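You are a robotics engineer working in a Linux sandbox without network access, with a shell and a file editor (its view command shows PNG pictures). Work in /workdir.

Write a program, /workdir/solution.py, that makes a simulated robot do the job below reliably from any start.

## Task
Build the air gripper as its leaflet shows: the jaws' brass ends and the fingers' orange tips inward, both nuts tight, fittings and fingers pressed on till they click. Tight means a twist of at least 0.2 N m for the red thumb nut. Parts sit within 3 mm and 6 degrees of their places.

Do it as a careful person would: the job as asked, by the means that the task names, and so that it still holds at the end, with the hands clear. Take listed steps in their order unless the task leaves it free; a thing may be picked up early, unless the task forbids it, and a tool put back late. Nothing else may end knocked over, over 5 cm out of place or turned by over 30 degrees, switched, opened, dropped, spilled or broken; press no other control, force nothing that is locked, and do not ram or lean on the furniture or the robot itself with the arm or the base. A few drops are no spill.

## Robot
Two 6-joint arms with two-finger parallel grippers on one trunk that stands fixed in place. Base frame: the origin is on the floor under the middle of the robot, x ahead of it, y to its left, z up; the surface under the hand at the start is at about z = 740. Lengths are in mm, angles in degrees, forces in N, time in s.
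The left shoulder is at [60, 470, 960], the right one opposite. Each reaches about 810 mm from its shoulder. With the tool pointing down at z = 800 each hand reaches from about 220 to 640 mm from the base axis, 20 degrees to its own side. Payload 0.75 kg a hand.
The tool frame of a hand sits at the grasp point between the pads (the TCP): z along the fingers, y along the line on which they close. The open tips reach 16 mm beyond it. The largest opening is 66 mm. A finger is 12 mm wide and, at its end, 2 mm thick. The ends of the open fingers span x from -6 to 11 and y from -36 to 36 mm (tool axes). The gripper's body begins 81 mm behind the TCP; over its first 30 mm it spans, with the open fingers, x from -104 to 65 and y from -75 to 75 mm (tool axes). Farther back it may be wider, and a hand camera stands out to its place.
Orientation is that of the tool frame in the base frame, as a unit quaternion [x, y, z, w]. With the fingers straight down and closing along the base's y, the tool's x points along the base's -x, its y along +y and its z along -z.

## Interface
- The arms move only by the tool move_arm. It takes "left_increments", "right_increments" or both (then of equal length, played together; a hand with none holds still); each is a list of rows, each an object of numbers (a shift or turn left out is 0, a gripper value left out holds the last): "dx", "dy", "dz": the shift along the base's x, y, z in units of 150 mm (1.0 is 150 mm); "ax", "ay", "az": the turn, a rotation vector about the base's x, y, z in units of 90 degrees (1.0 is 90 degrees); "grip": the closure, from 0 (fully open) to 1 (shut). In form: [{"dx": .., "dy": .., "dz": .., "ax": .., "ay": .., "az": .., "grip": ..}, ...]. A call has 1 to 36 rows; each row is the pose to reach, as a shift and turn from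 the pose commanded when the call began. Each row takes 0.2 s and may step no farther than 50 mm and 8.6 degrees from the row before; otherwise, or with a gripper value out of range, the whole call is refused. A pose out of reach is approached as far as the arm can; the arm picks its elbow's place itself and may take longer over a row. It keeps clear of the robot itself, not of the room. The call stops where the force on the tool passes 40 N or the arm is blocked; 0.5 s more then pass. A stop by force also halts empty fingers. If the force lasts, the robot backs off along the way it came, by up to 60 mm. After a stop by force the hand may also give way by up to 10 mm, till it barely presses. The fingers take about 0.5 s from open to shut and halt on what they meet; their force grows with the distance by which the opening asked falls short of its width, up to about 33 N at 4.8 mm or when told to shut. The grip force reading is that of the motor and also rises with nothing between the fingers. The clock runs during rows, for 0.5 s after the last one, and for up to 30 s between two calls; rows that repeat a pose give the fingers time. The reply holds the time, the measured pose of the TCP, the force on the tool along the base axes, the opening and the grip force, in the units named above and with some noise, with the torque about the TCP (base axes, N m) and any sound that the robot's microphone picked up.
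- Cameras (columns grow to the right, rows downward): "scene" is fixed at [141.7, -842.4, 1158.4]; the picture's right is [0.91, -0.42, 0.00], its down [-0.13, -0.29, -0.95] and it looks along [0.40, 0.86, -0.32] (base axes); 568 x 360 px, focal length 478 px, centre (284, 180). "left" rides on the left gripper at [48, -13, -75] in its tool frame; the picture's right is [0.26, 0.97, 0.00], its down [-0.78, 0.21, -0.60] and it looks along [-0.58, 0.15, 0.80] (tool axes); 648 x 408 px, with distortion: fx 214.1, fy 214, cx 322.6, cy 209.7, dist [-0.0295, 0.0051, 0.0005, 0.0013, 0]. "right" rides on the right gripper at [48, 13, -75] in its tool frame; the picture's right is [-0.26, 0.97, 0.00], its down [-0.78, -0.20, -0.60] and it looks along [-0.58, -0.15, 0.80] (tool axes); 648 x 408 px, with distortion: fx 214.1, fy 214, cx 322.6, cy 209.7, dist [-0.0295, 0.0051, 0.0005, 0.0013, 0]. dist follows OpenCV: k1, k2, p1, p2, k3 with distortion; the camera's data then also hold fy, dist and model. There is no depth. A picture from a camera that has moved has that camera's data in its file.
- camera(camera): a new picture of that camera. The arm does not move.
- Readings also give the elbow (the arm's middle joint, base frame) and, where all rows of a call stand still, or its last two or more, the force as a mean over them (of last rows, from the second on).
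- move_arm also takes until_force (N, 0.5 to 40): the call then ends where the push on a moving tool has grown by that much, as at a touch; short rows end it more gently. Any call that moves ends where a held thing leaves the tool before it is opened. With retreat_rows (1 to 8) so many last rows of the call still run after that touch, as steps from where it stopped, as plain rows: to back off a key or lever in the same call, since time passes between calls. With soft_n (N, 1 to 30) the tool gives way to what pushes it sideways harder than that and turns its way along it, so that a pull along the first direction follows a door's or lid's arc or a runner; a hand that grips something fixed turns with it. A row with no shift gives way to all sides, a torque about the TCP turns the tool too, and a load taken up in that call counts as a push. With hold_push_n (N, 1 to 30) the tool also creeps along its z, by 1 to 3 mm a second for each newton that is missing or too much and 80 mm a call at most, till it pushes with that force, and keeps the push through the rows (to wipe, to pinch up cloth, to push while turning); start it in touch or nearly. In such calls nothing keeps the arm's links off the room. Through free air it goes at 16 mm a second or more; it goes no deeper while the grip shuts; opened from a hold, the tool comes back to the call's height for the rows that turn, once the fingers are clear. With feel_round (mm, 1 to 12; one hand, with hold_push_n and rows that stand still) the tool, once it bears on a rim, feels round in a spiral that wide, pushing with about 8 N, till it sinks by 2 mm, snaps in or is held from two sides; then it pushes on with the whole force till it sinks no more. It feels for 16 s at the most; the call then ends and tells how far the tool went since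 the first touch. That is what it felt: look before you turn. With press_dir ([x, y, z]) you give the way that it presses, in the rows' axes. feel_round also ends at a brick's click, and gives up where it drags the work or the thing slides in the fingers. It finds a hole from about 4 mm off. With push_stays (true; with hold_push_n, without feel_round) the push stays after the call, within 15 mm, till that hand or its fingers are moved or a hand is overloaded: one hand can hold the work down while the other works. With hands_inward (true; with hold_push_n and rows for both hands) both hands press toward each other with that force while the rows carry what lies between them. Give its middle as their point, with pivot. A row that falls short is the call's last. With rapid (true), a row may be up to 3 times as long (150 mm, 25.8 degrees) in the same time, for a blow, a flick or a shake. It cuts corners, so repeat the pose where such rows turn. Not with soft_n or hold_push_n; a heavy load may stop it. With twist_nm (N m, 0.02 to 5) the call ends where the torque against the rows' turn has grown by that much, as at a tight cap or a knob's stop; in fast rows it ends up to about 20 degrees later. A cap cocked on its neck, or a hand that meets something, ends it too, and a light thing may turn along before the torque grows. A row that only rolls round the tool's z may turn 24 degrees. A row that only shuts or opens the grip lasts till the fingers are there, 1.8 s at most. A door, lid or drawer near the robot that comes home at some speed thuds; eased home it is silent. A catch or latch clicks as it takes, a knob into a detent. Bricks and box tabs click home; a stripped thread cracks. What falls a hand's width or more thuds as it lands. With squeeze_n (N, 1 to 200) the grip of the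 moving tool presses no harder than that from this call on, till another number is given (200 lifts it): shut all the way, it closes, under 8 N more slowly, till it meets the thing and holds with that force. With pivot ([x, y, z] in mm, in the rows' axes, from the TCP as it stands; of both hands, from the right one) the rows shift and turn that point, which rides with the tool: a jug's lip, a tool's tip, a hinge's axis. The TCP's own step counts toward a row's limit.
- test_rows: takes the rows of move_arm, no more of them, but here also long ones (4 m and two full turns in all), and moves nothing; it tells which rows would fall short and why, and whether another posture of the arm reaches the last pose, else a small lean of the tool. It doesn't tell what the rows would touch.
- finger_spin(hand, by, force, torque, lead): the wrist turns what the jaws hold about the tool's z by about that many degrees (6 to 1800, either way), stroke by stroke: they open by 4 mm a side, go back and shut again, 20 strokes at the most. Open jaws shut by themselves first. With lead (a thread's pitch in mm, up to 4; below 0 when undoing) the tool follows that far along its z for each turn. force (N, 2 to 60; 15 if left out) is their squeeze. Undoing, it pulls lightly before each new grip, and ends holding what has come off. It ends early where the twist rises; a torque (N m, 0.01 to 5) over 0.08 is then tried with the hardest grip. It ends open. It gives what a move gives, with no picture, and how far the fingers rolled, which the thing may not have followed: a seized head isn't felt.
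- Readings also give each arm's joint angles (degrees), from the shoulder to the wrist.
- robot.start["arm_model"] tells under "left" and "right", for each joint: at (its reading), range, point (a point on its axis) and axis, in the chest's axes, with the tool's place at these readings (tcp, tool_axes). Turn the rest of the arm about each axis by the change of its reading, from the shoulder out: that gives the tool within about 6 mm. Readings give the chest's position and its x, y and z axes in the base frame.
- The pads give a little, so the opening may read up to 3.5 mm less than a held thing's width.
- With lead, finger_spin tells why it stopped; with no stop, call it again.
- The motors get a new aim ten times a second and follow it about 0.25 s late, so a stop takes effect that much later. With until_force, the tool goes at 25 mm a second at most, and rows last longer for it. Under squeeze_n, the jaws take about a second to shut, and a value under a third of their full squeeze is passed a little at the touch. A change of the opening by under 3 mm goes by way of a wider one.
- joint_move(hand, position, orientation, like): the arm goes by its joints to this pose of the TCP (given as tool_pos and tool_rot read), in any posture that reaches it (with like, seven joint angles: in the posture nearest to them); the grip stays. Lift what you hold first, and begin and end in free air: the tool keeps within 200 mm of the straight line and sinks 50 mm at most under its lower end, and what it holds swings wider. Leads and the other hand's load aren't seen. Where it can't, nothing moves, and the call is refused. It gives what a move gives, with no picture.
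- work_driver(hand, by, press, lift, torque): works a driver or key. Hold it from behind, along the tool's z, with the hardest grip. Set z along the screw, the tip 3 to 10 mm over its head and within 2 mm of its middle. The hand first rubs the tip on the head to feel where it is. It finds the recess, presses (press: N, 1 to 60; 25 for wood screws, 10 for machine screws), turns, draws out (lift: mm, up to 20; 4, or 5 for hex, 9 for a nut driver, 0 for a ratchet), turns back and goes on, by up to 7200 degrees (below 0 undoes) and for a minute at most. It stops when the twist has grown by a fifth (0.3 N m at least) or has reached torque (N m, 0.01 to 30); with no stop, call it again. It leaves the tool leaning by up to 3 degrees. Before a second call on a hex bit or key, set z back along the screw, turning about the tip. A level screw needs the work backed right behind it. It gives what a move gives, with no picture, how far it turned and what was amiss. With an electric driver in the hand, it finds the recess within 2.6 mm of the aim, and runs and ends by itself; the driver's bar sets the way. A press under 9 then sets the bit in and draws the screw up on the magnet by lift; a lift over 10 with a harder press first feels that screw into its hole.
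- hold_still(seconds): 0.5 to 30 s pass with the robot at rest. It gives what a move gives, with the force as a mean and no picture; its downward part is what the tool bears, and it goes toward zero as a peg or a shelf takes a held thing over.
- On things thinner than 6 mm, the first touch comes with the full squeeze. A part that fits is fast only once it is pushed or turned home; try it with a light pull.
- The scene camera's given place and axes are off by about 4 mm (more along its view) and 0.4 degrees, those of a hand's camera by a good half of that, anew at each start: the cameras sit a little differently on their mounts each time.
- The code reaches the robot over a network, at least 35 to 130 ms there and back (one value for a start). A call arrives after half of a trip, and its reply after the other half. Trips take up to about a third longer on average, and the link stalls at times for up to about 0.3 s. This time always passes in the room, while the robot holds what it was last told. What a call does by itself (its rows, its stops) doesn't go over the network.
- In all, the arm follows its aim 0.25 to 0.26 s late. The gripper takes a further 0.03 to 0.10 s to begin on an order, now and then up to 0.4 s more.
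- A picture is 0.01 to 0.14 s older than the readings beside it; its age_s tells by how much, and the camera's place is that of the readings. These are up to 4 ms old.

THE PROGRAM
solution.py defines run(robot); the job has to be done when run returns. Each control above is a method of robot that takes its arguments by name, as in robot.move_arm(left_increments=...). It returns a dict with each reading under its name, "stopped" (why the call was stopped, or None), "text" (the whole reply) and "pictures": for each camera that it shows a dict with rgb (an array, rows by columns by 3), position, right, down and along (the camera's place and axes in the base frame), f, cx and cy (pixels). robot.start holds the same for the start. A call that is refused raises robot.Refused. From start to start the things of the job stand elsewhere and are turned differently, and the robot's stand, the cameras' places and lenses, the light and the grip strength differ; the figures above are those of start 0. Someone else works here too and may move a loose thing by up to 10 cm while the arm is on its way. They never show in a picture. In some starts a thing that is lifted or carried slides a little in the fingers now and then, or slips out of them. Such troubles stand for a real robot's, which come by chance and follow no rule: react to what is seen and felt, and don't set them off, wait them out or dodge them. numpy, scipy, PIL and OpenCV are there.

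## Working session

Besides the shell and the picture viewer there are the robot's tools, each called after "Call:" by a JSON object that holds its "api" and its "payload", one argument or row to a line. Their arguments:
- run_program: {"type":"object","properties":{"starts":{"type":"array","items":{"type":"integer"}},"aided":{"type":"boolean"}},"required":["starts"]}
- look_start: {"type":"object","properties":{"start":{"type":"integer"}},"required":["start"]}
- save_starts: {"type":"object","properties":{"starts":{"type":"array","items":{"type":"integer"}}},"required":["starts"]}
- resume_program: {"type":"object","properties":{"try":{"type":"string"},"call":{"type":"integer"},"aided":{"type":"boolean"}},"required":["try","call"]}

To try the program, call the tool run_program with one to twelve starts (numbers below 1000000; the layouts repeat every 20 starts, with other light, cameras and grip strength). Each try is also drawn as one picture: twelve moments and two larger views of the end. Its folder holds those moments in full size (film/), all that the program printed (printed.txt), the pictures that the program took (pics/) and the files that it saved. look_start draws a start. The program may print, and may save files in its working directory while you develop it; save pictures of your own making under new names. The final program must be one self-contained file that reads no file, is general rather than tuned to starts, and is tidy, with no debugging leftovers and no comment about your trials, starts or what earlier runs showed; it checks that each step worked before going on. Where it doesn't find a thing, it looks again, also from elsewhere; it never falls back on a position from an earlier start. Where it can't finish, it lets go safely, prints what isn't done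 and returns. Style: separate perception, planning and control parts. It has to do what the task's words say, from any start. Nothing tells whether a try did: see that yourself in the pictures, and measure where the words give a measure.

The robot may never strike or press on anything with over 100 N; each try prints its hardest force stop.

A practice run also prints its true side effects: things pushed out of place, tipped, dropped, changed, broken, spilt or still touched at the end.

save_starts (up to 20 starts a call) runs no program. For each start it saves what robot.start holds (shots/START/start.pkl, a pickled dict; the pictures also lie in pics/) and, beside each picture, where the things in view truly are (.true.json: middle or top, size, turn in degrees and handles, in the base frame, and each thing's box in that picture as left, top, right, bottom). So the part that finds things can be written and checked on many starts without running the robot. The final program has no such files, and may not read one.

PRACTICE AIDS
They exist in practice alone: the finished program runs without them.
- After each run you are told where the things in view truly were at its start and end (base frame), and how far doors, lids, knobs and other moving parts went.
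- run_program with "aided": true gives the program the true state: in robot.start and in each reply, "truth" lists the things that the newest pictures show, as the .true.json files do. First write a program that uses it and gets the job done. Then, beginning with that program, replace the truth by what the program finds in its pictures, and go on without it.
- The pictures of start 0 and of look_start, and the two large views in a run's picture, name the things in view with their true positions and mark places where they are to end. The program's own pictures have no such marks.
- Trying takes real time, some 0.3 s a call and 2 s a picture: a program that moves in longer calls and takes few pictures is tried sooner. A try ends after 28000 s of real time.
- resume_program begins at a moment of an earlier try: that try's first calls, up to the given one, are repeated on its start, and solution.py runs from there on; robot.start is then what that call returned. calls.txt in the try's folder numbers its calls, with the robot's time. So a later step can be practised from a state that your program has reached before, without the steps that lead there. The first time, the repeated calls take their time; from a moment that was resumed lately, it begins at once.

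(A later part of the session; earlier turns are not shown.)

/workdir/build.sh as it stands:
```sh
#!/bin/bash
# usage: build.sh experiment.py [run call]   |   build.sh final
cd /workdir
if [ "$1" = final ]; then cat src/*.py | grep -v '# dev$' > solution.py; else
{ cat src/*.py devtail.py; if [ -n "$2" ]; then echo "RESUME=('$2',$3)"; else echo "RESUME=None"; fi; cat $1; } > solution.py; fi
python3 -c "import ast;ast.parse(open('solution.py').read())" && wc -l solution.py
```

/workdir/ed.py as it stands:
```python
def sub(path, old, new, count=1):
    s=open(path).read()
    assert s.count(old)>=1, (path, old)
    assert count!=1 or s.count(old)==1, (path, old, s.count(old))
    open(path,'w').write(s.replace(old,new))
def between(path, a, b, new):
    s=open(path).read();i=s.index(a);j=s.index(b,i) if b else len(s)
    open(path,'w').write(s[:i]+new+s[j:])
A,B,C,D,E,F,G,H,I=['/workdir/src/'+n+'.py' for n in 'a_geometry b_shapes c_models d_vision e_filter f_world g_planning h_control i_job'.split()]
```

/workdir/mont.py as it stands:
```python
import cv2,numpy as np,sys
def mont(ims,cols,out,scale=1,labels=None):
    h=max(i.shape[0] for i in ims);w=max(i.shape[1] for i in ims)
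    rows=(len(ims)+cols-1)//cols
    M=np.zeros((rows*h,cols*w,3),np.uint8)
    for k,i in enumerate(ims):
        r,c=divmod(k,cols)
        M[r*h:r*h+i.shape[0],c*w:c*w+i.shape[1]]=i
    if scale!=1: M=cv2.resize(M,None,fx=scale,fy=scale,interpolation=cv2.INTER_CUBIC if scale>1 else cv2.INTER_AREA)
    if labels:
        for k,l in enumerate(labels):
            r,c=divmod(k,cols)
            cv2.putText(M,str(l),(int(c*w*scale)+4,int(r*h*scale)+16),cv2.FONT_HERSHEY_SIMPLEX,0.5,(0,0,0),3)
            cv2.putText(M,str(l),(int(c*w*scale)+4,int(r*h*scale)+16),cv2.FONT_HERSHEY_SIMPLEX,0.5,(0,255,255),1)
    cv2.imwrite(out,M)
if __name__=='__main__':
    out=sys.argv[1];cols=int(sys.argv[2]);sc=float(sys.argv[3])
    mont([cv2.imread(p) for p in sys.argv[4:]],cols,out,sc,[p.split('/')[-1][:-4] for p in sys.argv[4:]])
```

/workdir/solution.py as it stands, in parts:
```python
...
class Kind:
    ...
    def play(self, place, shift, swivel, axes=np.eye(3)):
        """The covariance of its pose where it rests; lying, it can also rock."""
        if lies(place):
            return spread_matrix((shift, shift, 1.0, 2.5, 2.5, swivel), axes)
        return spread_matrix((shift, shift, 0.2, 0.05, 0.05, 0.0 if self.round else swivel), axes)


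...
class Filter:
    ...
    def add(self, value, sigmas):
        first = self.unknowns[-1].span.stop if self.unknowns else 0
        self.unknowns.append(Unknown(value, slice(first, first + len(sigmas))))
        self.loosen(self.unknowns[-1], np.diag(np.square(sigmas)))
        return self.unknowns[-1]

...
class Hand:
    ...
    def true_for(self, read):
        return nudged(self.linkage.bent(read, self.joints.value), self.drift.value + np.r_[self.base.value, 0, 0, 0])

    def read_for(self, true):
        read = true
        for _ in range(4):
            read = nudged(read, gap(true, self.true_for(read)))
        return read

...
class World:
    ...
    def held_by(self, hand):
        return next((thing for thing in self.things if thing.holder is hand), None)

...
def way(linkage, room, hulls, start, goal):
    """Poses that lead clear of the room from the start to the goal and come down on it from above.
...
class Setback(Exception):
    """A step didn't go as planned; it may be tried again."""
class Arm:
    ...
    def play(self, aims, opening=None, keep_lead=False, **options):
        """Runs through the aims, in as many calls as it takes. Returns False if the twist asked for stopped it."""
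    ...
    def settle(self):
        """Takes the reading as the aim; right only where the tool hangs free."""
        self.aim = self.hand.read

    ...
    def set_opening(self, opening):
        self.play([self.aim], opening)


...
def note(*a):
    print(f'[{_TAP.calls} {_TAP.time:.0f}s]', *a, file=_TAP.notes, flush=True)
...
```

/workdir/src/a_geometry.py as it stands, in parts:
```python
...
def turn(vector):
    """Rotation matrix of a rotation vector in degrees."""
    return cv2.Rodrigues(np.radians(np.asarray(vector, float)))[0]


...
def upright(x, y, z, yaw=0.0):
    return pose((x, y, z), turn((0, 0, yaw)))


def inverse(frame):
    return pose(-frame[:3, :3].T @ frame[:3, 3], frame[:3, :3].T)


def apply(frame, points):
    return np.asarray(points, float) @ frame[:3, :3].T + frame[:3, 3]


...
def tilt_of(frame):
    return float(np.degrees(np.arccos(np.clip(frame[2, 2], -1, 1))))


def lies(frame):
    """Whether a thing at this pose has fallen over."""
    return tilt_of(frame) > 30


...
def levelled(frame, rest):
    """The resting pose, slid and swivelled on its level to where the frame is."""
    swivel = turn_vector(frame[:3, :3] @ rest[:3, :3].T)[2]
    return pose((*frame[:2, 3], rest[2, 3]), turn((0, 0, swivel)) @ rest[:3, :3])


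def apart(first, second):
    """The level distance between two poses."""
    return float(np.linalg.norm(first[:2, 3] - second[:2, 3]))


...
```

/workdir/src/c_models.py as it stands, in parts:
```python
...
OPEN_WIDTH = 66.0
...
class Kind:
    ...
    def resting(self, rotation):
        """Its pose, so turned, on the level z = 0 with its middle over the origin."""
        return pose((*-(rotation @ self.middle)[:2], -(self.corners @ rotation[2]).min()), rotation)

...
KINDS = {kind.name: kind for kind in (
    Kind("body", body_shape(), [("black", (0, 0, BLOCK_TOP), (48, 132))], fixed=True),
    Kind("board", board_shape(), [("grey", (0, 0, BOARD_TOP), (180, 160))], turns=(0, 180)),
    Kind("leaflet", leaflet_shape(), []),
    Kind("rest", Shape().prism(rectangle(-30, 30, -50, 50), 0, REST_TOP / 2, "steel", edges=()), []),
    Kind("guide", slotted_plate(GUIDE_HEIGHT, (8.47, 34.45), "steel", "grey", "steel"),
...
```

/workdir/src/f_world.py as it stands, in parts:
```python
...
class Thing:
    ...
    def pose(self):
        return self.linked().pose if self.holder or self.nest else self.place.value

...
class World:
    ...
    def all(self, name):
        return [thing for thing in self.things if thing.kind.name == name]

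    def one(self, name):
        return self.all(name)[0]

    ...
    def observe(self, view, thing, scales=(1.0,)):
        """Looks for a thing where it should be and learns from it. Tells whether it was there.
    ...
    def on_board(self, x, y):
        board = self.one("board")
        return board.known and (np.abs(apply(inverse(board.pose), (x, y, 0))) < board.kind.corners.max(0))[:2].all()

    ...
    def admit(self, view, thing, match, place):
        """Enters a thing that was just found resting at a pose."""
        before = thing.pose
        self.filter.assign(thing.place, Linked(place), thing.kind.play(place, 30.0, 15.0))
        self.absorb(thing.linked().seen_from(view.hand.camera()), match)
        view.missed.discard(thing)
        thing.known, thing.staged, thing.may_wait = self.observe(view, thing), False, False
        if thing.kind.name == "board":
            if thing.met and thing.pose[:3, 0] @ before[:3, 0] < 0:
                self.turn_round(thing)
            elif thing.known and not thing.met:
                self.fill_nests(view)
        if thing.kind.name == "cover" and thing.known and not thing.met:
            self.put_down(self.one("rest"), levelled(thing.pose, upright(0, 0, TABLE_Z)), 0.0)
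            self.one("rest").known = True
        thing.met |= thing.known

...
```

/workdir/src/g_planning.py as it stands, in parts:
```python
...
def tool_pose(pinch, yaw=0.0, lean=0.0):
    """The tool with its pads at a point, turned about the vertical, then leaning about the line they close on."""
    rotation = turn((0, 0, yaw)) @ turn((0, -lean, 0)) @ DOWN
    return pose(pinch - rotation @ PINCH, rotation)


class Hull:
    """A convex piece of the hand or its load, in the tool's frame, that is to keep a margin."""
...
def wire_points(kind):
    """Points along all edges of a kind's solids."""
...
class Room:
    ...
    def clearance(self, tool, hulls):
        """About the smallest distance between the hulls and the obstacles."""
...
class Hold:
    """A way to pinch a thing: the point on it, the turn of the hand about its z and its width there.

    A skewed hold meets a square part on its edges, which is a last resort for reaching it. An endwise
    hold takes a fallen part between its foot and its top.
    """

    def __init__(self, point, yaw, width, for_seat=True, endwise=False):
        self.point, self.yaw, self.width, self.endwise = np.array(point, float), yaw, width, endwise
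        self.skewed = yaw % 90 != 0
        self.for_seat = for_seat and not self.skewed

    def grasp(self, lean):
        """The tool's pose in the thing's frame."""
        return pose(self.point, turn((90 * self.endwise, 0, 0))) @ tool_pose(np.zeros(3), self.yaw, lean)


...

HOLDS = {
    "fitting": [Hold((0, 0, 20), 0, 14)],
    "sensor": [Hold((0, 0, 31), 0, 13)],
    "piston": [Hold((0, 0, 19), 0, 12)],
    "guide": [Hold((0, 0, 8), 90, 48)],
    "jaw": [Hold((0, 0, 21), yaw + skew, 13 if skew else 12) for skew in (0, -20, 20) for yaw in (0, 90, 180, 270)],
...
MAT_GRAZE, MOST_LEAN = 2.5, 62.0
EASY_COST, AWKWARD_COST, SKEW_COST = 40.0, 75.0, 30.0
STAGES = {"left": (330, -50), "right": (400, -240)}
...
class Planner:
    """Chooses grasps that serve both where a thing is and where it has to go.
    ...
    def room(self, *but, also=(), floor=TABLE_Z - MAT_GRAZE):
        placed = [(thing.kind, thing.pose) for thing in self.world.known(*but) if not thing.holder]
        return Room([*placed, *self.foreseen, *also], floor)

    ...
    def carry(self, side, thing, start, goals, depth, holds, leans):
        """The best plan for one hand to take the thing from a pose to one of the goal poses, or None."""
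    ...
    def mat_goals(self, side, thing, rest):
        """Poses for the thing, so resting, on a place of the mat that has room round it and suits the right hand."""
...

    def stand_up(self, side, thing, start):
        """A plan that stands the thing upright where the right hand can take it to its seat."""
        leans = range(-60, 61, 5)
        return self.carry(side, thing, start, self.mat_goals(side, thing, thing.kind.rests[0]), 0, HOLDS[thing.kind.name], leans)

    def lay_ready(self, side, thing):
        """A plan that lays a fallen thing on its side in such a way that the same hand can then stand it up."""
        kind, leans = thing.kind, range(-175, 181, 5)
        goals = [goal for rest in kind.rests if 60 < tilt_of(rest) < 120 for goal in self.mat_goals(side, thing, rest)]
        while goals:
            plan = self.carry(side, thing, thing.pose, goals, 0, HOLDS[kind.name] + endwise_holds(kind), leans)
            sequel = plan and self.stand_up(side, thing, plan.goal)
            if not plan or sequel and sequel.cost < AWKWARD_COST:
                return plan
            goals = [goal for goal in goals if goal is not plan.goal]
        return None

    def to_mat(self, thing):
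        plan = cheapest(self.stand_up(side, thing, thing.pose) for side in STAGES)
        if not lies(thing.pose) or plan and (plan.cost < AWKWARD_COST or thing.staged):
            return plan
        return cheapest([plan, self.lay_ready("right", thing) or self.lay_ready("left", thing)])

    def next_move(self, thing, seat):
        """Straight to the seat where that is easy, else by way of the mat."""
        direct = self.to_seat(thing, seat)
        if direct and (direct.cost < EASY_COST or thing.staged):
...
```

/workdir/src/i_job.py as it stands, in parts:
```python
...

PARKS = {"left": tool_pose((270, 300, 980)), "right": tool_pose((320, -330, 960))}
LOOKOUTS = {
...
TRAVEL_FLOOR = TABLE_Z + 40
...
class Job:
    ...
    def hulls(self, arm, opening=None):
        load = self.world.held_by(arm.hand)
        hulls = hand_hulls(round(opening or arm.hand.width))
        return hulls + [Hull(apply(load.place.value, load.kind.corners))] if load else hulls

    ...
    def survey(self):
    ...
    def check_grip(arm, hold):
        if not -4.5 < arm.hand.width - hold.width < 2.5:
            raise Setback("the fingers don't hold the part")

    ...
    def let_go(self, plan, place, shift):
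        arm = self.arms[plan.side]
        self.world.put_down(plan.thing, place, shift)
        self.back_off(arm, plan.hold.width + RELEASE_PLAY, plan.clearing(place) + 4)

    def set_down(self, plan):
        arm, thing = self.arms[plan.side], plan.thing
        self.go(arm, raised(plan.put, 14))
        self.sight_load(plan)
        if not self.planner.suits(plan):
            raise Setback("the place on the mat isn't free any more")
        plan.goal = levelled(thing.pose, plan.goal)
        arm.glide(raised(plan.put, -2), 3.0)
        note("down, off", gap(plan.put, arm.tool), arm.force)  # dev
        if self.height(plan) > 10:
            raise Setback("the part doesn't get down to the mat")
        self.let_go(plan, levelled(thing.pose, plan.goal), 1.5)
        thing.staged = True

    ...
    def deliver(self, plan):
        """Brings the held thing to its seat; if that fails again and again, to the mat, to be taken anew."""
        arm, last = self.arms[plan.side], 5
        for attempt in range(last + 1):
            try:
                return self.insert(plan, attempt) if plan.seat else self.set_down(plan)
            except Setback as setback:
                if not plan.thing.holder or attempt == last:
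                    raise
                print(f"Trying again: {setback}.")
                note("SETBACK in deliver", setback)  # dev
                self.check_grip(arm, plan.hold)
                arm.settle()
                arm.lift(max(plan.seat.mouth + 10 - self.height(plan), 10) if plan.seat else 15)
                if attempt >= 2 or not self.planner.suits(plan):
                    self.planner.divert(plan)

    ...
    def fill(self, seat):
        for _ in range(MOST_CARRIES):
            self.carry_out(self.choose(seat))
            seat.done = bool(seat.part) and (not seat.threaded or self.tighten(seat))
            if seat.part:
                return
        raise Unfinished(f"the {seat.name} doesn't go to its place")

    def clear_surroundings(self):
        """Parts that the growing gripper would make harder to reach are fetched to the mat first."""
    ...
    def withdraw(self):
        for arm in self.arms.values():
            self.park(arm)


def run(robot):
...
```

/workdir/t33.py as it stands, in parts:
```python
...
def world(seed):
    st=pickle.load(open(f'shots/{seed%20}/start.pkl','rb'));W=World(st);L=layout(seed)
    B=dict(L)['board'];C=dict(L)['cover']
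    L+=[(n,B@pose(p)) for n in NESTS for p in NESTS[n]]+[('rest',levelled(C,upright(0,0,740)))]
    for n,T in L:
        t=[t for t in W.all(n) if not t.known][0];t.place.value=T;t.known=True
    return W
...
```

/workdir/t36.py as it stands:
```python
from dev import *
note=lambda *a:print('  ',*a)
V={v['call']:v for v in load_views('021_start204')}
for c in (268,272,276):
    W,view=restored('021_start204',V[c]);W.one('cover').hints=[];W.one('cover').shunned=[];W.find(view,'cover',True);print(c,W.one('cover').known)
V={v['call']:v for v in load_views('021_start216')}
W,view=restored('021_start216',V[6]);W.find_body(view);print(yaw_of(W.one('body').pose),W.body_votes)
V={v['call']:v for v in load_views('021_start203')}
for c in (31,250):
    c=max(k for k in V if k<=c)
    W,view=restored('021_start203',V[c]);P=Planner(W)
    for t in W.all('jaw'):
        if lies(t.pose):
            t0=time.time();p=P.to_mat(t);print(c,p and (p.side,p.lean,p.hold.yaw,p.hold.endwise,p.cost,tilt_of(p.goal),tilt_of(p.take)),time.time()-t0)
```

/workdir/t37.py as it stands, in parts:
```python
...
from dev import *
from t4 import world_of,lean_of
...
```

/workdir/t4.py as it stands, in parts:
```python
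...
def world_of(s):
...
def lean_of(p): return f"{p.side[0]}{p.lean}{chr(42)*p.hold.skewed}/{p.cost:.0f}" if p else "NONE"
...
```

```bash
cd /workdir && python3 - <<'E'
from ed import *
between(G,'''    A skewed hold meets a square part''','''HOLDS = {''','''    A skewed hold meets a square part on its edges, which is a last resort for reaching it. A slanted
    hold, for a fallen part, closes at an angle to its cross-section; the part may turn in it.
    """

    def __init__(self, point, yaw, width, for_seat=True, slant=0):
        self.point, self.width = np.array(point, float), width
        self.frame = pose(point, turn((0, 0, yaw)) @ turn((slant, 0, 0)))
        self.skewed = yaw % 90 != 0 or slant % 90 != 0
        self.for_seat = for_seat and not self.skewed
        self.least_width = 5.0 if slant else width - 4.5

    def grasp(self, lean):
        """The tool's pose in the thing's frame."""
        return self.frame @ tool_pose(np.zeros(3), 0, lean)


@functools.cache
def slanted_holds(kind):
    holds = []
    for yaw, slant, sense in itertools.product((0,) if kind.round else (0, 90), (90, 25, 45, 65, 115, 135, 155), (1, -1)):
        hold = Hold((0, 0, kind.middle[2]), yaw, 0.0, slant=sense * slant)
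        points = apply(inverse(hold.frame), wire_points(kind))
        hold.width = 2 * np.abs(points[np.abs(points[:, 2]) < 10, 1]).max()
        holds += [hold] * bool(hold.width < OPEN_WIDTH - 12)
    return holds


''')
between(G,"    def stand_up(self","    def to_mat(",'''    def stand_up(self, side, thing, start):
        """A plan that stands the thing upright where the right hand can take it to its seat.

        One that lies head down is more than the hand can turn; it is let go aslant and rights itself.
        """
        kind, short = thing.kind, tilt_of(start) - 90
        tilts = [(short, 0), (-short, 0), (0, short), (0, -short)] if 10 < short < 30 else [(0, 0)]
        goals = [goal for tilt in tilts for goal in self.mat_goals(side, thing, kind.resting(turn((*tilt, 0))))]
        return self.carry(side, thing, start, goals, 0, HOLDS[kind.name], range(-70, 71, 5))

    def lay_ready(self, side, thing):
        """A plan that lays a fallen thing on its side in such a way that the same hand can then stand it up."""
        kind, leans = thing.kind, range(-175, 181, 5)
        present = min(kind.rests, key=lambda rest: abs(rest[2, 2] - thing.pose[2, 2]) if kind.round
                      else np.linalg.norm(rest[2, :3] - thing.pose[2, :3]))
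        rests = [rest for rest in kind.rests[1:] if rest is kind.rests[1] or rest is present and tilt_of(rest) < 120]
        goals = [goal for rest in rests for goal in self.mat_goals(side, thing, rest)]
        while goals:
            plan = self.carry(side, thing, thing.pose, goals, 0, HOLDS[kind.name] + slanted_holds(kind), leans)
            sequel = plan and self.stand_up(side, thing, plan.goal)
            if not plan or sequel and sequel.cost < AWKWARD_COST:
                return plan
            goals = [goal for goal in goals if goal is not plan.goal]
        return None

''')
sub(I,"if not -4.5 < arm.hand.width - hold.width < 2.5:","if not hold.least_width < arm.hand.width < hold.width + 2.5:")
sub(I,"        self.let_go(plan, levelled(thing.pose, plan.goal), 1.5)\n","        self.let_go(plan, levelled(thing.pose, plan.goal if lies(plan.goal) else thing.kind.rests[0]), 1.5)\n")
sub(I,'''PARKS = {"left": tool_pose((270, 300, 980)), "right": tool_pose((320, -330, 960))}''','''PARKS = {"left": tool_pose((270, 300, 980), -50), "right": tool_pose((320, -330, 960), 40)}''')
E
sed -i 's/p.hold.endwise/p.hold.least_width==5/; s/p.hold.yaw,//' t36.py t37.py
cat > t40.py <<'E'
from dev import *
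from t4 import world_of,lean_of
rng=np.random.default_rng(int(sys.argv[1]))
for name in sys.argv[2:]:
  for k,rest in enumerate(KINDS[name].rests[1:]):
    for rep in range(2):
        s=int(rng.integers(20));W=world_of(s);t=W.all(name)[0];P=Planner(W);p0=t.pose[:2,3].copy()
        for _ in range(100):
            xy=p0+rng.normal(0,25,2);T=upright(*xy,740+16*W.on_board(*xy),rng.uniform(-180,180))@rest
            if P.room(t,W.one('board'),floor=0).clearance(T,[Hull(t.kind.corners)])>2: break
        t.place.value=T;out=[];t0=time.time()
        for _ in range(4):
            p=P.to_mat(t);out.append(lean_of(p)+('S' if p and p.hold.least_width==5 else '')+(f'>{tilt_of(p.goal):.0f}' if p else ''))
            if not p or not lies(p.goal): break
            t.place.value=p.goal;t.staged=True
        print(s,name,round(tilt_of(rest)),T[:3,3].round(),*out,round(time.time()-t0),flush=True)
E
(python3 t40.py 1 piston jaw sensor > /tmp/a.txt & python3 t40.py 2 nut finger fitting > /tmp/b.txt; wait); cat /tmp/a.txt /tmp/b.txt; python3 t36.py | tail -2
```

```text
Still running in the background as job /tmp/bash_jobs.1000/2fc991027580 (pid 9521).
```

```bash
cat /tmp/a.txt /tmp/b.txt
```

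```text
9 piston 111 [605. 104. 772.] l90/59>111 l-65/73>21 9
10 piston 111 [505.  62. 772.] l65/99>21 123
5 piston 90 [593. 108. 769.] l40/71>0 1
8 piston 90 [470.  39. 769.] r95/30S>90 r-35/74>0 12
2 jaw 93 [ 656. -160.  749.] NONE 15
6 jaw 93 [ 652. -228.  749.] r-155/55S>93 r-45/75>0 5
1 jaw 93 [642. -98. 749.] NONE 6
5 jaw 93 [ 538. -314.  749.] r-90/11S>93 r-45/74>0 5
14 jaw 96 [ 653. -122.  751.] NONE 15
3 jaw 96 [ 654. -112.  751.] NONE 1
8 jaw 90 [ 555. -355.  756.] r-45/65>0 1
0 jaw 90 [ 626. -245.  756.] r105*/58S>90 r-35/71>0 6
16 jaw 117 [ 606. -144.  759.] r160*/83S>117 r-65/73>27 2
5 jaw 117 [ 598. -301.  759.] r-115/7>117 l-65/64>27 18
1 sensor 87 [384. 130. 761.] l55/92>0 385
16 nut 72 [440.  76. 763.] r-45/43>0 2
5 nut 72 [503. 148. 763.] l55/55>0 1
17 nut 90 [417.  33. 769.] r90/28S>90 r55/73>0 11
1 nut 90 [352.  41. 769.] r100/16>90 r50/69>0 23
18 nut 180 [390.   7. 783.] NONE 5
8 nut 180 [325.  31. 783.] NONE 5
11 finger 90 [ 612. -275.  750.] r5/7S>90 r-55/69>0 2
10 finger 90 [ 654. -241.  750.] r165/37S>90 r-45/71>0 5
8 finger 90 [ 635. -241.  750.] r-55/62>0 0
17 finger 90 [ 698. -275.  750.] r-55/59>0 0
9 finger 90 [ 670. -148.  749.] NONE 1
17 finger 90 [ 595. -244.  749.] r10/22S>90 r-50/69>0 3
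11 finger 72 [ 606. -296.  749.] r80/17>72 r60/68>0 4
9 finger 72 [671. -75. 749.] NONE 1
15 finger 180 [ 603. -162.  792.] NONE 1
8 finger 180 [ 588. -275.  792.] NONE 1
7 fitting 90 [344.  27. 747.] r95/12>90 r60/73>0 50
1 fitting 90 [333. 127. 763.] r90/31S>90 r-45/73>0 12
10 fitting 180 [333. 110. 788.] NONE 15
19 fitting 180 [387. 136. 788.] r140/99>90 r55/74>0 13
```

```bash
cd /workdir && kill -- -$(cat /tmp/bash_jobs.1000/2fc991027580/pid); python3 - <<'E'
from ed import *
between(G,"    def lay_ready(self","    def to_mat(",'''    def lay_ready(self, side, thing):
        """A plan that lays a fallen thing on its side in such a way that the same hand can then stand it up."""
        kind = thing.kind
        goals = [goal for rest in kind.rests if 60 < tilt_of(rest) < 120 for goal in self.mat_goals(side, thing, rest)]
        sequels = [self.stand_up(side, thing, goal) for goal in goals]
        goals = [goal for goal, sequel in zip(goals, sequels) if sequel and sequel.cost < AWKWARD_COST]
        return self.carry(side, thing, thing.pose, goals, 0, HOLDS[kind.name] + slanted_holds(kind), range(-175, 181, 5))

''')
sub(G,"40.0, 75.0, 30.0","40.0, 90.0, 30.0")
sub(F,"        thing.known, thing.staged, thing.may_wait = self.observe(view, thing), False, False\n","        thing.known, thing.may_wait = self.observe(view, thing), False\n        thing.staged &= apart(before, place) < 25\n")
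E
cat > t41.py <<'E'
from dev import *
from t4 import world_of,lean_of
import cProfile,pstats
W=world_of(1);t=W.all(sys.argv[1])[0];P=Planner(W)
t.place.value=upright(384,130,756,30)@t.kind.rests[1] if t.kind.round else upright(640,-290,740,30)@t.kind.rests[1]
cProfile.run('p=P.lay_ready("right",t)','/tmp/p.out');print(lean_of(p))
pstats.Stats('/tmp/p.out').sort_stats('cumtime').print_stats(14)
E
python3 t41.py sensor | cut -c1-130 | grep -v '^$'; python3 t41.py jaw | cut -c1-130 | grep -v '^$'; sed -n 28,50p src/a_geometry.py; sed -n 76,84p src/a_geometry.py; sed -n 133,178p src/a_geometry.py
```

```text
NONE
Tue Dec 22 05:23:04 2026    /tmp/p.out
         1911394 function calls (1884502 primitive calls) in 10.946 seconds
   Ordered by: cumulative time
   List reduced from 171 to 14 due to restriction <14>
   ncalls  tottime  percall  cumtime  percall filename:lineno(function)
        1    0.000    0.000   10.946   10.946 {built-in method builtins.exec}
        1    0.000    0.000   10.946   10.946 <string>:1(<module>)
        1    0.000    0.000   10.946   10.946 /workdir/src/g_planning.py:355(lay_ready)
       13    0.034    0.003   10.721    0.825 /workdir/src/g_planning.py:308(carry)
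     1518    0.196    0.000   10.346    0.007 /workdir/src/g_planning.py:295(best_turn)
       12    0.001    0.000    6.195    0.516 /workdir/src/g_planning.py:345(stand_up)
29133/2249    0.031    0.000    5.936    0.003 {built-in method builtins.min}
     2091    0.025    0.000    5.928    0.003 /workdir/src/g_planning.py:303(<genexpr>)
     1394    2.643    0.002    5.801    0.004 /workdir/src/g_planning.py:70(clearance)
    36381    0.333    0.000    4.164    0.000 /workdir/src/g_planning.py:286(effort)
    79343    2.682    0.000    2.682    0.000 {method 'reduce' of 'numpy.ufunc' objects}
     2019    0.059    0.000    2.481    0.001 /workdir/src/g_planning.py:87(strain)
     2003    0.039    0.000    2.188    0.001 /workdir/src/a_geometry.py:164(wrist_angles)
    28679    0.052    0.000    1.928    0.000 {method 'max' of 'numpy.ndarray' objects}
r105*/49
Tue Dec 22 05:23:32 2026    /tmp/p.out
         4387114 function calls (4321765 primitive calls) in 26.620 seconds
   Ordered by: cumulative time
   List reduced from 171 to 14 due to restriction <14>
   ncalls  tottime  percall  cumtime  percall filename:lineno(function)
        1    0.000    0.000   26.620   26.620 {built-in method builtins.exec}
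        1    0.000    0.000   26.620   26.620 <string>:1(<module>)
        1    0.001    0.001   26.620   26.620 /workdir/src/g_planning.py:355(lay_ready)
       61    0.173    0.003   25.355    0.416 /workdir/src/g_planning.py:308(carry)
       60    0.006    0.000   24.141    0.402 /workdir/src/g_planning.py:345(stand_up)
    24123    0.333    0.000   22.301    0.001 /workdir/src/g_planning.py:295(best_turn)
91522/26181    0.089    0.000   14.351    0.001 {built-in method builtins.min}
     5772    0.064    0.000   14.314    0.002 /workdir/src/g_planning.py:303(<genexpr>)
     3848    6.633    0.002   14.031    0.004 /workdir/src/g_planning.py:70(clearance)
    29028    0.340    0.000    7.170    0.000 /workdir/src/g_planning.py:286(effort)
   201907    6.325    0.000    6.325    0.000 {method 'reduce' of 'numpy.ufunc' objects}
     4277    0.121    0.000    5.443    0.001 /workdir/src/g_planning.py:87(strain)
     4235    0.083    0.000    4.839    0.001 /workdir/src/a_geometry.py:164(wrist_angles)
    75364    0.133    0.000    4.138    0.000 {method 'max' of 'numpy.ndarray' objects}


def turn(vector):
    """Rotation matrix of a rotation vector in degrees."""
    return cv2.Rodrigues(np.radians(np.asarray(vector, float)))[0]


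def turn_vector(matrix):
    return Rotation.from_matrix(matrix[:3, :3]).as_rotvec(degrees=True)


def pose(position=(0, 0, 0), rotation=None):
    result = np.eye(4)
    result[:3, 3] = position
    if rotation is not None:
        result[:3, :3] = rotation
    return result


def upright(x, y, z, yaw=0.0):
    return pose((x, y, z), turn((0, 0, yaw)))



def yaw_of(frame):
    return heading(frame[:3, 0])


def tilt_of(frame):
    return float(np.degrees(np.arccos(np.clip(frame[2, 2], -1, 1))))


class Linkage:
    """The six joints of an arm in its elbow-up posture, worked out from the pose of the tool."""

    def __init__(self, start, side):
        model = start["arm_model"][side]
        chest = pose(start["chest position"], np.transpose(start["chest axes"]))
        _, self.shoulder, _, elbow, _, wrist, _ = apply(chest, model["point"])
        self.upper_arm = np.linalg.norm(elbow - self.shoulder)
        self.forearm = np.linalg.norm(wrist - elbow)
        self.hand = np.linalg.norm(apply(chest, model["tcp"]) - wrist)

    def wrist(self, tool):
        return tool[:3, 3] - self.hand * tool[:3, 2]

    def slack(self, tool):
        """How much farther the arm could stretch."""
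        return self.upper_arm + self.forearm - np.linalg.norm(self.wrist(tool) - self.shoulder)

    def elbow(self, tool):
        line = unit(self.wrist(tool) - self.shoulder)
        span = self.upper_arm + self.forearm - max(self.slack(tool), 1.0)
        along = (span ** 2 + self.upper_arm ** 2 - self.forearm ** 2) / (2 * span)
        return self.shoulder + along * line + np.sqrt(max(self.upper_arm ** 2 - along ** 2, 0)) * unit(UP - line[2] * line)

    def joints(self, tool):
        """A point on each joint's axis and the axes, from the shoulder out."""
        elbow, wrist = self.elbow(tool), self.wrist(tool)
        hinge, forearm = unit(np.cross(UP, wrist - self.shoulder)), unit(wrist - elbow)
        points = np.array([self.shoulder, self.shoulder, elbow, wrist, wrist, wrist])
        return points, np.array([UP, hinge, hinge, forearm, unit(np.cross(forearm, tool[:3, 2])), tool[:3, 2]])

    def wrist_angles(self, tool):
        """Forearm roll, wrist pitch and wrist roll."""
        _, (_, _, hinge, forearm, pitch, roll) = self.joints(tool)
        return angle_about(forearm, hinge, pitch), angle_about(pitch, forearm, roll), angle_about(roll, pitch, tool[:3, 1])

    def slopes(self, tool):
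        """The tool's step for one degree of each joint, as columns."""
        points, axes = self.joints(tool)
        return np.c_[np.radians(np.cross(axes, tool[:3, 3] - points)), axes].T

    def bent(self, tool, angles):
        """The tool's pose after each joint has turned on by its angle."""
        for point, axis, angle in reversed(list(zip(*self.joints(tool), angles))):
            tool = about(point, axis * angle) @ tool
        return tool
```

```bash
cd /workdir && cat > exs.py <<'E'
def _experiment(job, plan):
    rng = np.random.default_rng(int(abs(job.robot.start['right_tool_pos'][0]) * 10)); dropped = set(); fresh = [False]
    pick, go = job.pick, job.go
    def picking(plan):
        pick(plan); fresh[0] = rng.random() < (0.08 if plan.thing in dropped else 0.85)
    def going(arm, goal, opening=None):
        thing = job.world.held_by(arm.hand)
        if thing and fresh[0]:
            fresh[0] = False; dropped.add(thing)
            tools = way(arm.hand.linkage, job.planner.room(floor=TRAVEL_FLOOR), job.hulls(arm), arm.hand.true_for(arm.aim), goal)
            aims = [arm.hand.read_for(tool) for tool in tools]; k = int(rng.integers(0, 4))
            if k: arm.play(aims[:k])
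            note('DROP', thing.kind.name, thing.pose[:3, 3])
            arm.play(aims[k:k + 1] + aims[k:k + 6], min(arm.hand.width + 10, 66)); arm.settle()
            arm.set_opening(0)
            raise Setback('dropped on purpose')
        go(arm, goal, opening)
    job.pick, job.go, job.tighten = picking, going, lambda seat: True
    job.survey()
    for seat in job.seats:
        if seat.name == 'finger' and not seat.base.part: continue
        try:
            job.clear_surroundings(); job.fill(seat)
        except Unfinished as trouble:
            note('NOT FINISHED', repr(trouble)); print('NOT FINISHED', trouble)
            if seat.name == 'guide': break
    job.withdraw()
E
sed -i 's/                print(f"Trying again: {setback}.")/&/' src/i_job.py; ./build.sh exs.py; sed -i 's/^\( *\)print(f"Trying again.*/\1pass/; s/^\( *\)print(f"Starting over.*/\1pass/' solution.py
```

```text
2405 solution.py
```

Call:
{"api": "run_program", "payload": {
  "starts": [301,304,307,309,312,316],
  "aided": true
}}

```text
start 301: the program ran to its end; ended at 1440 s after 632 calls; force stops 0; side effects: none; picture: runs/023_start301/film.png
truly, at the start (base frame, mm): gripper piston middle [487.0, 112.0, 773.0], turned 88.0 degrees; jaw guide middle [395.0, -315.0, 748.0], turned -56.0 degrees; blue cover plate middle [536.0, -372.0, 754.0], turned -84.0 degrees; sliding jaw middle [624.0, -133.0, 755.0], turned 93.0 degrees; yellow sensor middle [369.0, 171.0, 766.0], turned 88.0 degrees; sliding jaw middle [604.0, -301.0, 755.0], turned -66.0 degrees; yellow sensor middle [429.0, 169.0, 766.0], turned 88.0 degrees; gripper finger middle [677.0, -223.0, 766.0], turned -88.0 degrees; air fitting middle [367.0, 116.0, 761.0], turned 88.0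 degrees; red thumb nut middle [365.0, 61.0, 769.0], turned 88.0 degrees; gripper finger middle [743.0, -336.0, 766.0], turned 94.0 degrees; air fitting middle [427.0, 114.0, 761.0], turned 88.0 degrees; red thumb nut middle [425.0, 59.0, 769.0], turned 88.0 degrees; steel shaft middle [480.0, -659.0, 760.0], turned -90.0 degrees; steel shaft middle [480.0, -627.0, 760.0], turned -90.0 degrees; jig plate middle [525.0, -840.0, 773.0], turned -90.0 degrees
truly, at the end (base frame, mm): jaw guide middle [524.0, -120.0, 806.0], turned -90.0 degrees; blue cover plate middle [525.0, -120.0, 816.0], turned 90.0 degrees; yellow sensor middle [525.0, -202.0, 788.0], turned 180.0 degrees; sliding jaw middle [524.0, -101.0, 817.0], turned 90.0 degrees; yellow sensor middle [525.0, -38.0, 788.0], turned 91.0 degrees; gripper finger middle [525.0, -138.0, 846.0], turned -90.0 degrees; air fitting middle [482.0, -95.0, 787.0], turned 59.0 degrees; red thumb nut middle [525.0, -174.0, 840.0], turned -3.0 degrees; gripper finger middle [524.0, -104.0, 846.0], turned 90.0 degrees; air fitting middle [482.0, -145.0, 787.0], turned 24.0 degrees; red thumb nut middle [525.0, -66.0, 840.0], turned 43.0 degrees; plate rest middle [535.0, -373.0, 746.0], turned -84.0 degrees; steel shaft middle [480.0, -531.0, 760.0], turned -90.0 degrees; kit board middle [428.0, 114.0, 752.0], turned -92.0 degrees; steel shaft middle [480.0, -563.0, 760.0], turned -90.0 degrees; steel shaft middle [480.0, -595.0, 760.0], turned -90.0 degrees

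start 304: the program ran to its end; ended at 2105 s after 584 calls; force stops 0; side effects: none; picture: runs/023_start304/film.png
truly, at the start (base frame, mm): gripper piston middle [453.0, 67.0, 773.0], turned 128.0 degrees; jaw guide middle [348.0, -252.0, 748.0], turned -66.0 degrees; blue cover plate middle [543.0, -308.0, 754.0], turned -99.0 degrees; sliding jaw middle [613.0, -234.0, 755.0], turned 91.0 degrees; yellow sensor middle [324.0, 36.0, 766.0], turned 128.0 degrees; sliding jaw middle [619.0, -288.0, 755.0], turned -112.0 degrees; yellow sensor middle [372.0, 73.0, 766.0], turned 128.0 degrees; gripper finger middle [666.0, -157.0, 766.0], turned -105.0 degrees; air fitting middle [358.0, -7.0, 761.0], turned 128.0 degrees; red thumb nut middle [392.0, -50.0, 769.0], turned 128.0 degrees; gripper finger middle [619.0, -392.0, 766.0], turned 117.0 degrees; air fitting middle [406.0, 30.0, 761.0], turned 128.0 degrees; red thumb nut middle [439.0, -13.0, 769.0], turned 128.0 degrees; kit board middle [406.0, 30.0, 752.0], turned -52.0 degrees; plate rest middle [543.0, -308.0, 746.0], turned -99.0 degrees
truly, at the end (base frame, mm): jaw guide middle [524.0, -120.0, 806.0], turned 90.0 degrees; blue cover plate middle [524.0, -120.0, 816.0], turned 90.0 degrees; yellow sensor middle [525.0, -38.0, 788.0], turned 148.0 degrees; yellow sensor middle [525.0, -202.0, 788.0], turned 134.0 degrees; gripper finger middle [665.0, -159.0, 766.0], turned -105.0 degrees; air fitting middle [344.0, -25.0, 763.0], turned 146.0 degrees; red thumb nut middle [525.0, -174.0, 840.0], turned 60.0 degrees; gripper finger middle [524.0, -103.0, 846.0], turned 89.0 degrees; air fitting middle [482.0, -95.0, 787.0], turned -135.0 degrees; red thumb nut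 middle [525.0, -66.0, 840.0], turned -37.0 degrees; plate rest middle [543.0, -307.0, 746.0], turned -99.0 degrees; steel shaft middle [480.0, -531.0, 760.0], turned -90.0 degrees; steel shaft middle [480.0, -563.0, 760.0], turned -90.0 degrees; steel shaft middle [480.0, -595.0, 760.0], turned -90.0 degrees; kit board middle [405.0, 29.0, 752.0], turned -53.0 degrees; shaft cradle middle [480.0, -595.0, 749.0], turned -90.0 degrees
NOT FINISHED no fitting was found within reach
NOT FINISHED no jaw was found within reach

start 307: the program ran to its end; ended at 1807 s after 731 calls; force stops 4, the hardest at 41 N; side effects: none; picture: runs/023_start307/film.png
truly, at the start (base frame, mm): gripper piston middle [507.0, 142.0, 773.0], turned 111.0 degrees; jaw guide middle [383.0, -272.0, 748.0], turned -85.0 degrees; blue cover plate middle [508.0, -316.0, 754.0], turned -65.0 degrees; sliding jaw middle [619.0, -197.0, 755.0], turned 82.0 degrees; yellow sensor middle [375.0, 150.0, 766.0], turned 111.0 degrees; sliding jaw middle [657.0, -204.0, 755.0], turned -121.0 degrees; yellow sensor middle [431.0, 172.0, 766.0], turned 111.0 degrees; gripper finger middle [654.0, -150.0, 766.0], turned -77.0 degrees; air fitting middle [394.0, 99.0, 761.0], turned 111.0 degrees; red thumb nut middle [414.0, 48.0, 769.0], turned 111.0 degrees; gripper finger middle [683.0, -259.0, 766.0], turned 84.0 degrees; air fitting middle [450.0, 120.0, 761.0], turned 111.0 degrees; red thumb nut middle [470.0, 69.0, 769.0], turned 111.0 degrees; plate rest middle [508.0, -316.0, 746.0], turned -65.0 degrees; kit board middle [450.0, 120.0, 752.0], turned -69.0 degrees; steel shaft middle [480.0, -531.0, 760.0], turned -90.0 degrees
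truly, at the end (base frame, mm): jaw guide middle [525.0, -120.0, 806.0], turned 90.0 degrees; blue cover plate middle [525.0, -120.0, 816.0], turned -90.0 degrees; sliding jaw middle [525.0, -101.0, 817.0], turned 90.0 degrees; yellow sensor middle [525.0, -202.0, 788.0], turned 144.0 degrees; yellow sensor middle [525.0, -38.0, 788.0], turned 83.0 degrees; gripper finger middle [525.0, -104.0, 846.0], turned 90.0 degrees; air fitting middle [482.0, -145.0, 787.0], turned -89.0 degrees; red thumb nut middle [525.0, -66.0, 840.0], turned 126.0 degrees; gripper finger middle [524.0, -139.0, 846.0], turned -88.0 degrees; air fitting middle [482.0, -95.0, 787.0], turned 62.0 degrees; red thumb nut middle [525.0, -174.0, 840.0], turned 57.0 degrees; plate rest middle [508.0, -316.0, 746.0], turned -65.0 degrees; steel shaft middle [480.0, -531.0, 760.0], turned -90.0 degrees; kit board middle [445.0, 117.0, 752.0], turned -70.0 degrees; steel shaft middle [480.0, -563.0, 760.0], turned -90.0 degrees; steel shaft middle [480.0, -595.0, 760.0], turned -90.0 degrees

start 309: the program ran to its end; ended at 1867 s after 730 calls; force stops 0; side effects: none; picture: runs/023_start309/film.png
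truly, at the start (base frame, mm): gripper piston middle [569.0, 101.0, 773.0], turned 83.0 degrees; jaw guide middle [367.0, -245.0, 748.0], turned -75.0 degrees; blue cover plate middle [508.0, -365.0, 754.0], turned -78.0 degrees; sliding jaw middle [683.0, -170.0, 755.0], turned 106.0 degrees; yellow sensor middle [457.0, 171.0, 766.0], turned 83.0 degrees; sliding jaw middle [590.0, -339.0, 755.0], turned -80.0 degrees; yellow sensor middle [516.0, 163.0, 766.0], turned 83.0 degrees; gripper finger middle [619.0, -131.0, 766.0], turned -79.0 degrees; air fitting middle [450.0, 116.0, 761.0], turned 83.0 degrees; red thumb nut middle [443.0, 62.0, 769.0], turned 83.0 degrees; gripper finger middle [571.0, -268.0, 766.0], turned 95.0 degrees; air fitting middle [509.0, 109.0, 761.0], turned 83.0 degrees; red thumb nut middle [503.0, 54.0, 769.0], turned 83.0 degrees; kit board middle [509.0, 109.0, 752.0], turned -97.0 degrees; plate rest middle [508.0, -365.0, 746.0], turned -78.0 degrees
truly, at the end (base frame, mm): jaw guide middle [525.0, -120.0, 806.0], turned 91.0 degrees; blue cover plate middle [525.0, -120.0, 816.0], turned 91.0 degrees; yellow sensor middle [841.0, 383.0, 747.0], turned 24.0 degrees; gripper finger middle [526.0, -137.0, 846.0], turned -91.0 degrees; air fitting middle [482.0, -95.0, 787.0], turned 44.0 degrees; red thumb nut middle [525.0, -174.0, 840.0], turned 12.0 degrees; gripper finger middle [525.0, -103.0, 846.0], turned 89.0 degrees; air fitting middle [482.0, -145.0, 787.0], turned -97.0 degrees; red thumb nut middle [495.0, -15.0, 753.0], turned -115.0 degrees; plate rest middle [507.0, -365.0, 746.0], turned -77.0 degrees; steel shaft middle [480.0, -531.0, 760.0], turned -90.0 degrees; steel shaft middle [480.0, -563.0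, 760.0], turned -90.0 degrees; steel shaft middle [480.0, -595.0, 760.0], turned -90.0 degrees; shaft cradle middle [480.0, -595.0, 749.0], turned -90.0 degrees; kit board middle [510.0, 110.0, 752.0], turned -97.0 degrees; steel shaft middle [480.0, -627.0, 760.0], turned -90.0 degrees
NOT FINISHED no sensor was found within reach
NOT FINISHED no nut was found within reach

start 312: the program ran to its end; ended at 1435 s after 611 calls; force stops 0; side effects: none; picture: runs/023_start312/film.png
truly, at the start (base frame, mm): gripper piston middle [588.0, 63.0, 773.0], turned 82.0 degrees; jaw guide middle [366.0, -236.0, 748.0], turned -71.0 degrees; blue cover plate middle [507.0, -358.0, 754.0], turned -91.0 degrees; sliding jaw middle [569.0, -300.0, 755.0], turned 101.0 degrees; yellow sensor middle [477.0, 134.0, 766.0], turned 82.0 degrees; sliding jaw middle [622.0, -353.0, 755.0], turned -61.0 degrees; yellow sensor middle [536.0, 126.0, 766.0], turned 82.0 degrees; gripper finger middle [639.0, -301.0, 766.0], turned -82.0 degrees; air fitting middle [469.0, 79.0, 761.0], turned 82.0 degrees; red thumb nut middle [462.0, 25.0, 769.0], turned 82.0 degrees; gripper finger middle [624.0, -409.0, 766.0], turned 94.0 degrees; air fitting middle [529.0, 71.0, 761.0], turned 82.0 degrees; red thumb nut middle [521.0, 17.0, 769.0], turned 82.0 degrees; kit board middle [529.0, 71.0, 752.0], turned -98.0 degrees; steel shaft middle [480.0, -659.0, 760.0], turned -90.0 degrees; steel shaft middle [480.0, -627.0, 760.0], turned -90.0 degrees
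truly, at the end (base frame, mm): jaw guide middle [524.0, -120.0, 806.0], turned 90.0 degrees; blue cover plate middle [524.0, -120.0, 816.0], turned -90.0 degrees; sliding jaw middle [524.0, -101.0, 817.0], turned 90.0 degrees; yellow sensor middle [525.0, -38.0, 788.0], turned 156.0 degrees; yellow sensor middle [525.0, -202.0, 788.0], turned 69.0 degrees; gripper finger middle [524.0, -139.0, 846.0], turned -91.0 degrees; red thumb nut middle [525.0, -66.0, 840.0], turned 84.0 degrees; gripper finger middle [524.0, -104.0, 846.0], turned 89.0 degrees; air fitting middle [482.0, -145.0, 787.0], turned -77.0 degrees; red thumb nut middle [525.0, -174.0, 840.0], turned -3.0 degrees; plate rest middle [508.0, -358.0, 746.0], turned -91.0 degrees; steel shaft middle [480.0, -531.0, 760.0], turned -90.0 degrees; steel shaft middle [480.0, -563.0, 760.0], turned -90.0 degrees; steel shaft middle [480.0, -595.0, 760.0], turned -90.0 degrees; shaft cradle middle [480.0, -595.0, 749.0], turned -90.0 degrees; steel shaft middle [480.0, -627.0, 760.0], turned -90.0 degrees

start 316: the program ran to its end; ended at 2697 s after 806 calls; force stops 0; side effects: none; picture: runs/023_start316/film.png
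truly, at the start (base frame, mm): gripper piston middle [572.0, 97.0, 773.0], turned 74.0 degrees; jaw guide middle [416.0, -199.0, 748.0], turned -83.0 degrees; blue cover plate middle [524.0, -306.0, 754.0], turned -100.0 degrees; sliding jaw middle [627.0, -132.0, 755.0], turned 62.0 degrees; yellow sensor middle [473.0, 184.0, 766.0], turned 74.0 degrees; sliding jaw middle [634.0, -337.0, 755.0], turned -60.0 degrees; yellow sensor middle [530.0, 167.0, 766.0], turned 74.0 degrees; gripper finger middle [640.0, -276.0, 766.0], turned -89.0 degrees; air fitting middle [457.0, 131.0, 761.0], turned 74.0 degrees; red thumb nut middle [442.0, 79.0, 769.0], turned 74.0 degrees; gripper finger middle [620.0, -399.0, 766.0], turned 103.0 degrees; air fitting middle [515.0, 114.0, 761.0], turned 74.0 degrees; red thumb nut middle [499.0, 62.0, 769.0], turned 74.0 degrees; kit board middle [515.0, 114.0, 752.0], turned -106.0 degrees; plate rest middle [524.0, -306.0, 746.0], turned -100.0 degrees
truly, at the end (base frame, mm): jaw guide middle [524.0, -120.0, 806.0], turned -90.0 degrees; blue cover plate middle [525.0, -120.0, 816.0], turned 90.0 degrees; sliding jaw middle [647.0, -148.0, 748.0], turned 42.0 degrees; sliding jaw middle [525.0, -99.0, 817.0], turned 90.0 degrees; yellow sensor middle [525.0, -202.0, 788.0], turned -34.0 degrees; gripper finger middle [640.0, -276.0, 766.0], turned -89.0 degrees; air fitting middle [482.0, -95.0, 787.0], turned 27.0 degrees; red thumb nut middle [525.0, -174.0, 840.0], turned 44.0 degrees; gripper finger middle [525.0, -102.0, 846.0], turned 90.0 degrees; air fitting middle [482.0, -145.0, 787.0], turned -142.0 degrees; red thumb nut middle [525.0, -66.0, 840.0], turned -1.0 degrees; plate rest middle [524.0, -306.0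, 746.0], turned -100.0 degrees; steel shaft middle [480.0, -531.0, 760.0], turned -90.0 degrees; steel shaft middle [480.0, -563.0, 760.0], turned -90.0 degrees; steel shaft middle [480.0, -595.0, 760.0], turned -90.0 degrees; shaft cradle middle [480.0, -595.0, 749.0], turned -90.0 degrees
NOT FINISHED no jaw was found within reach
```

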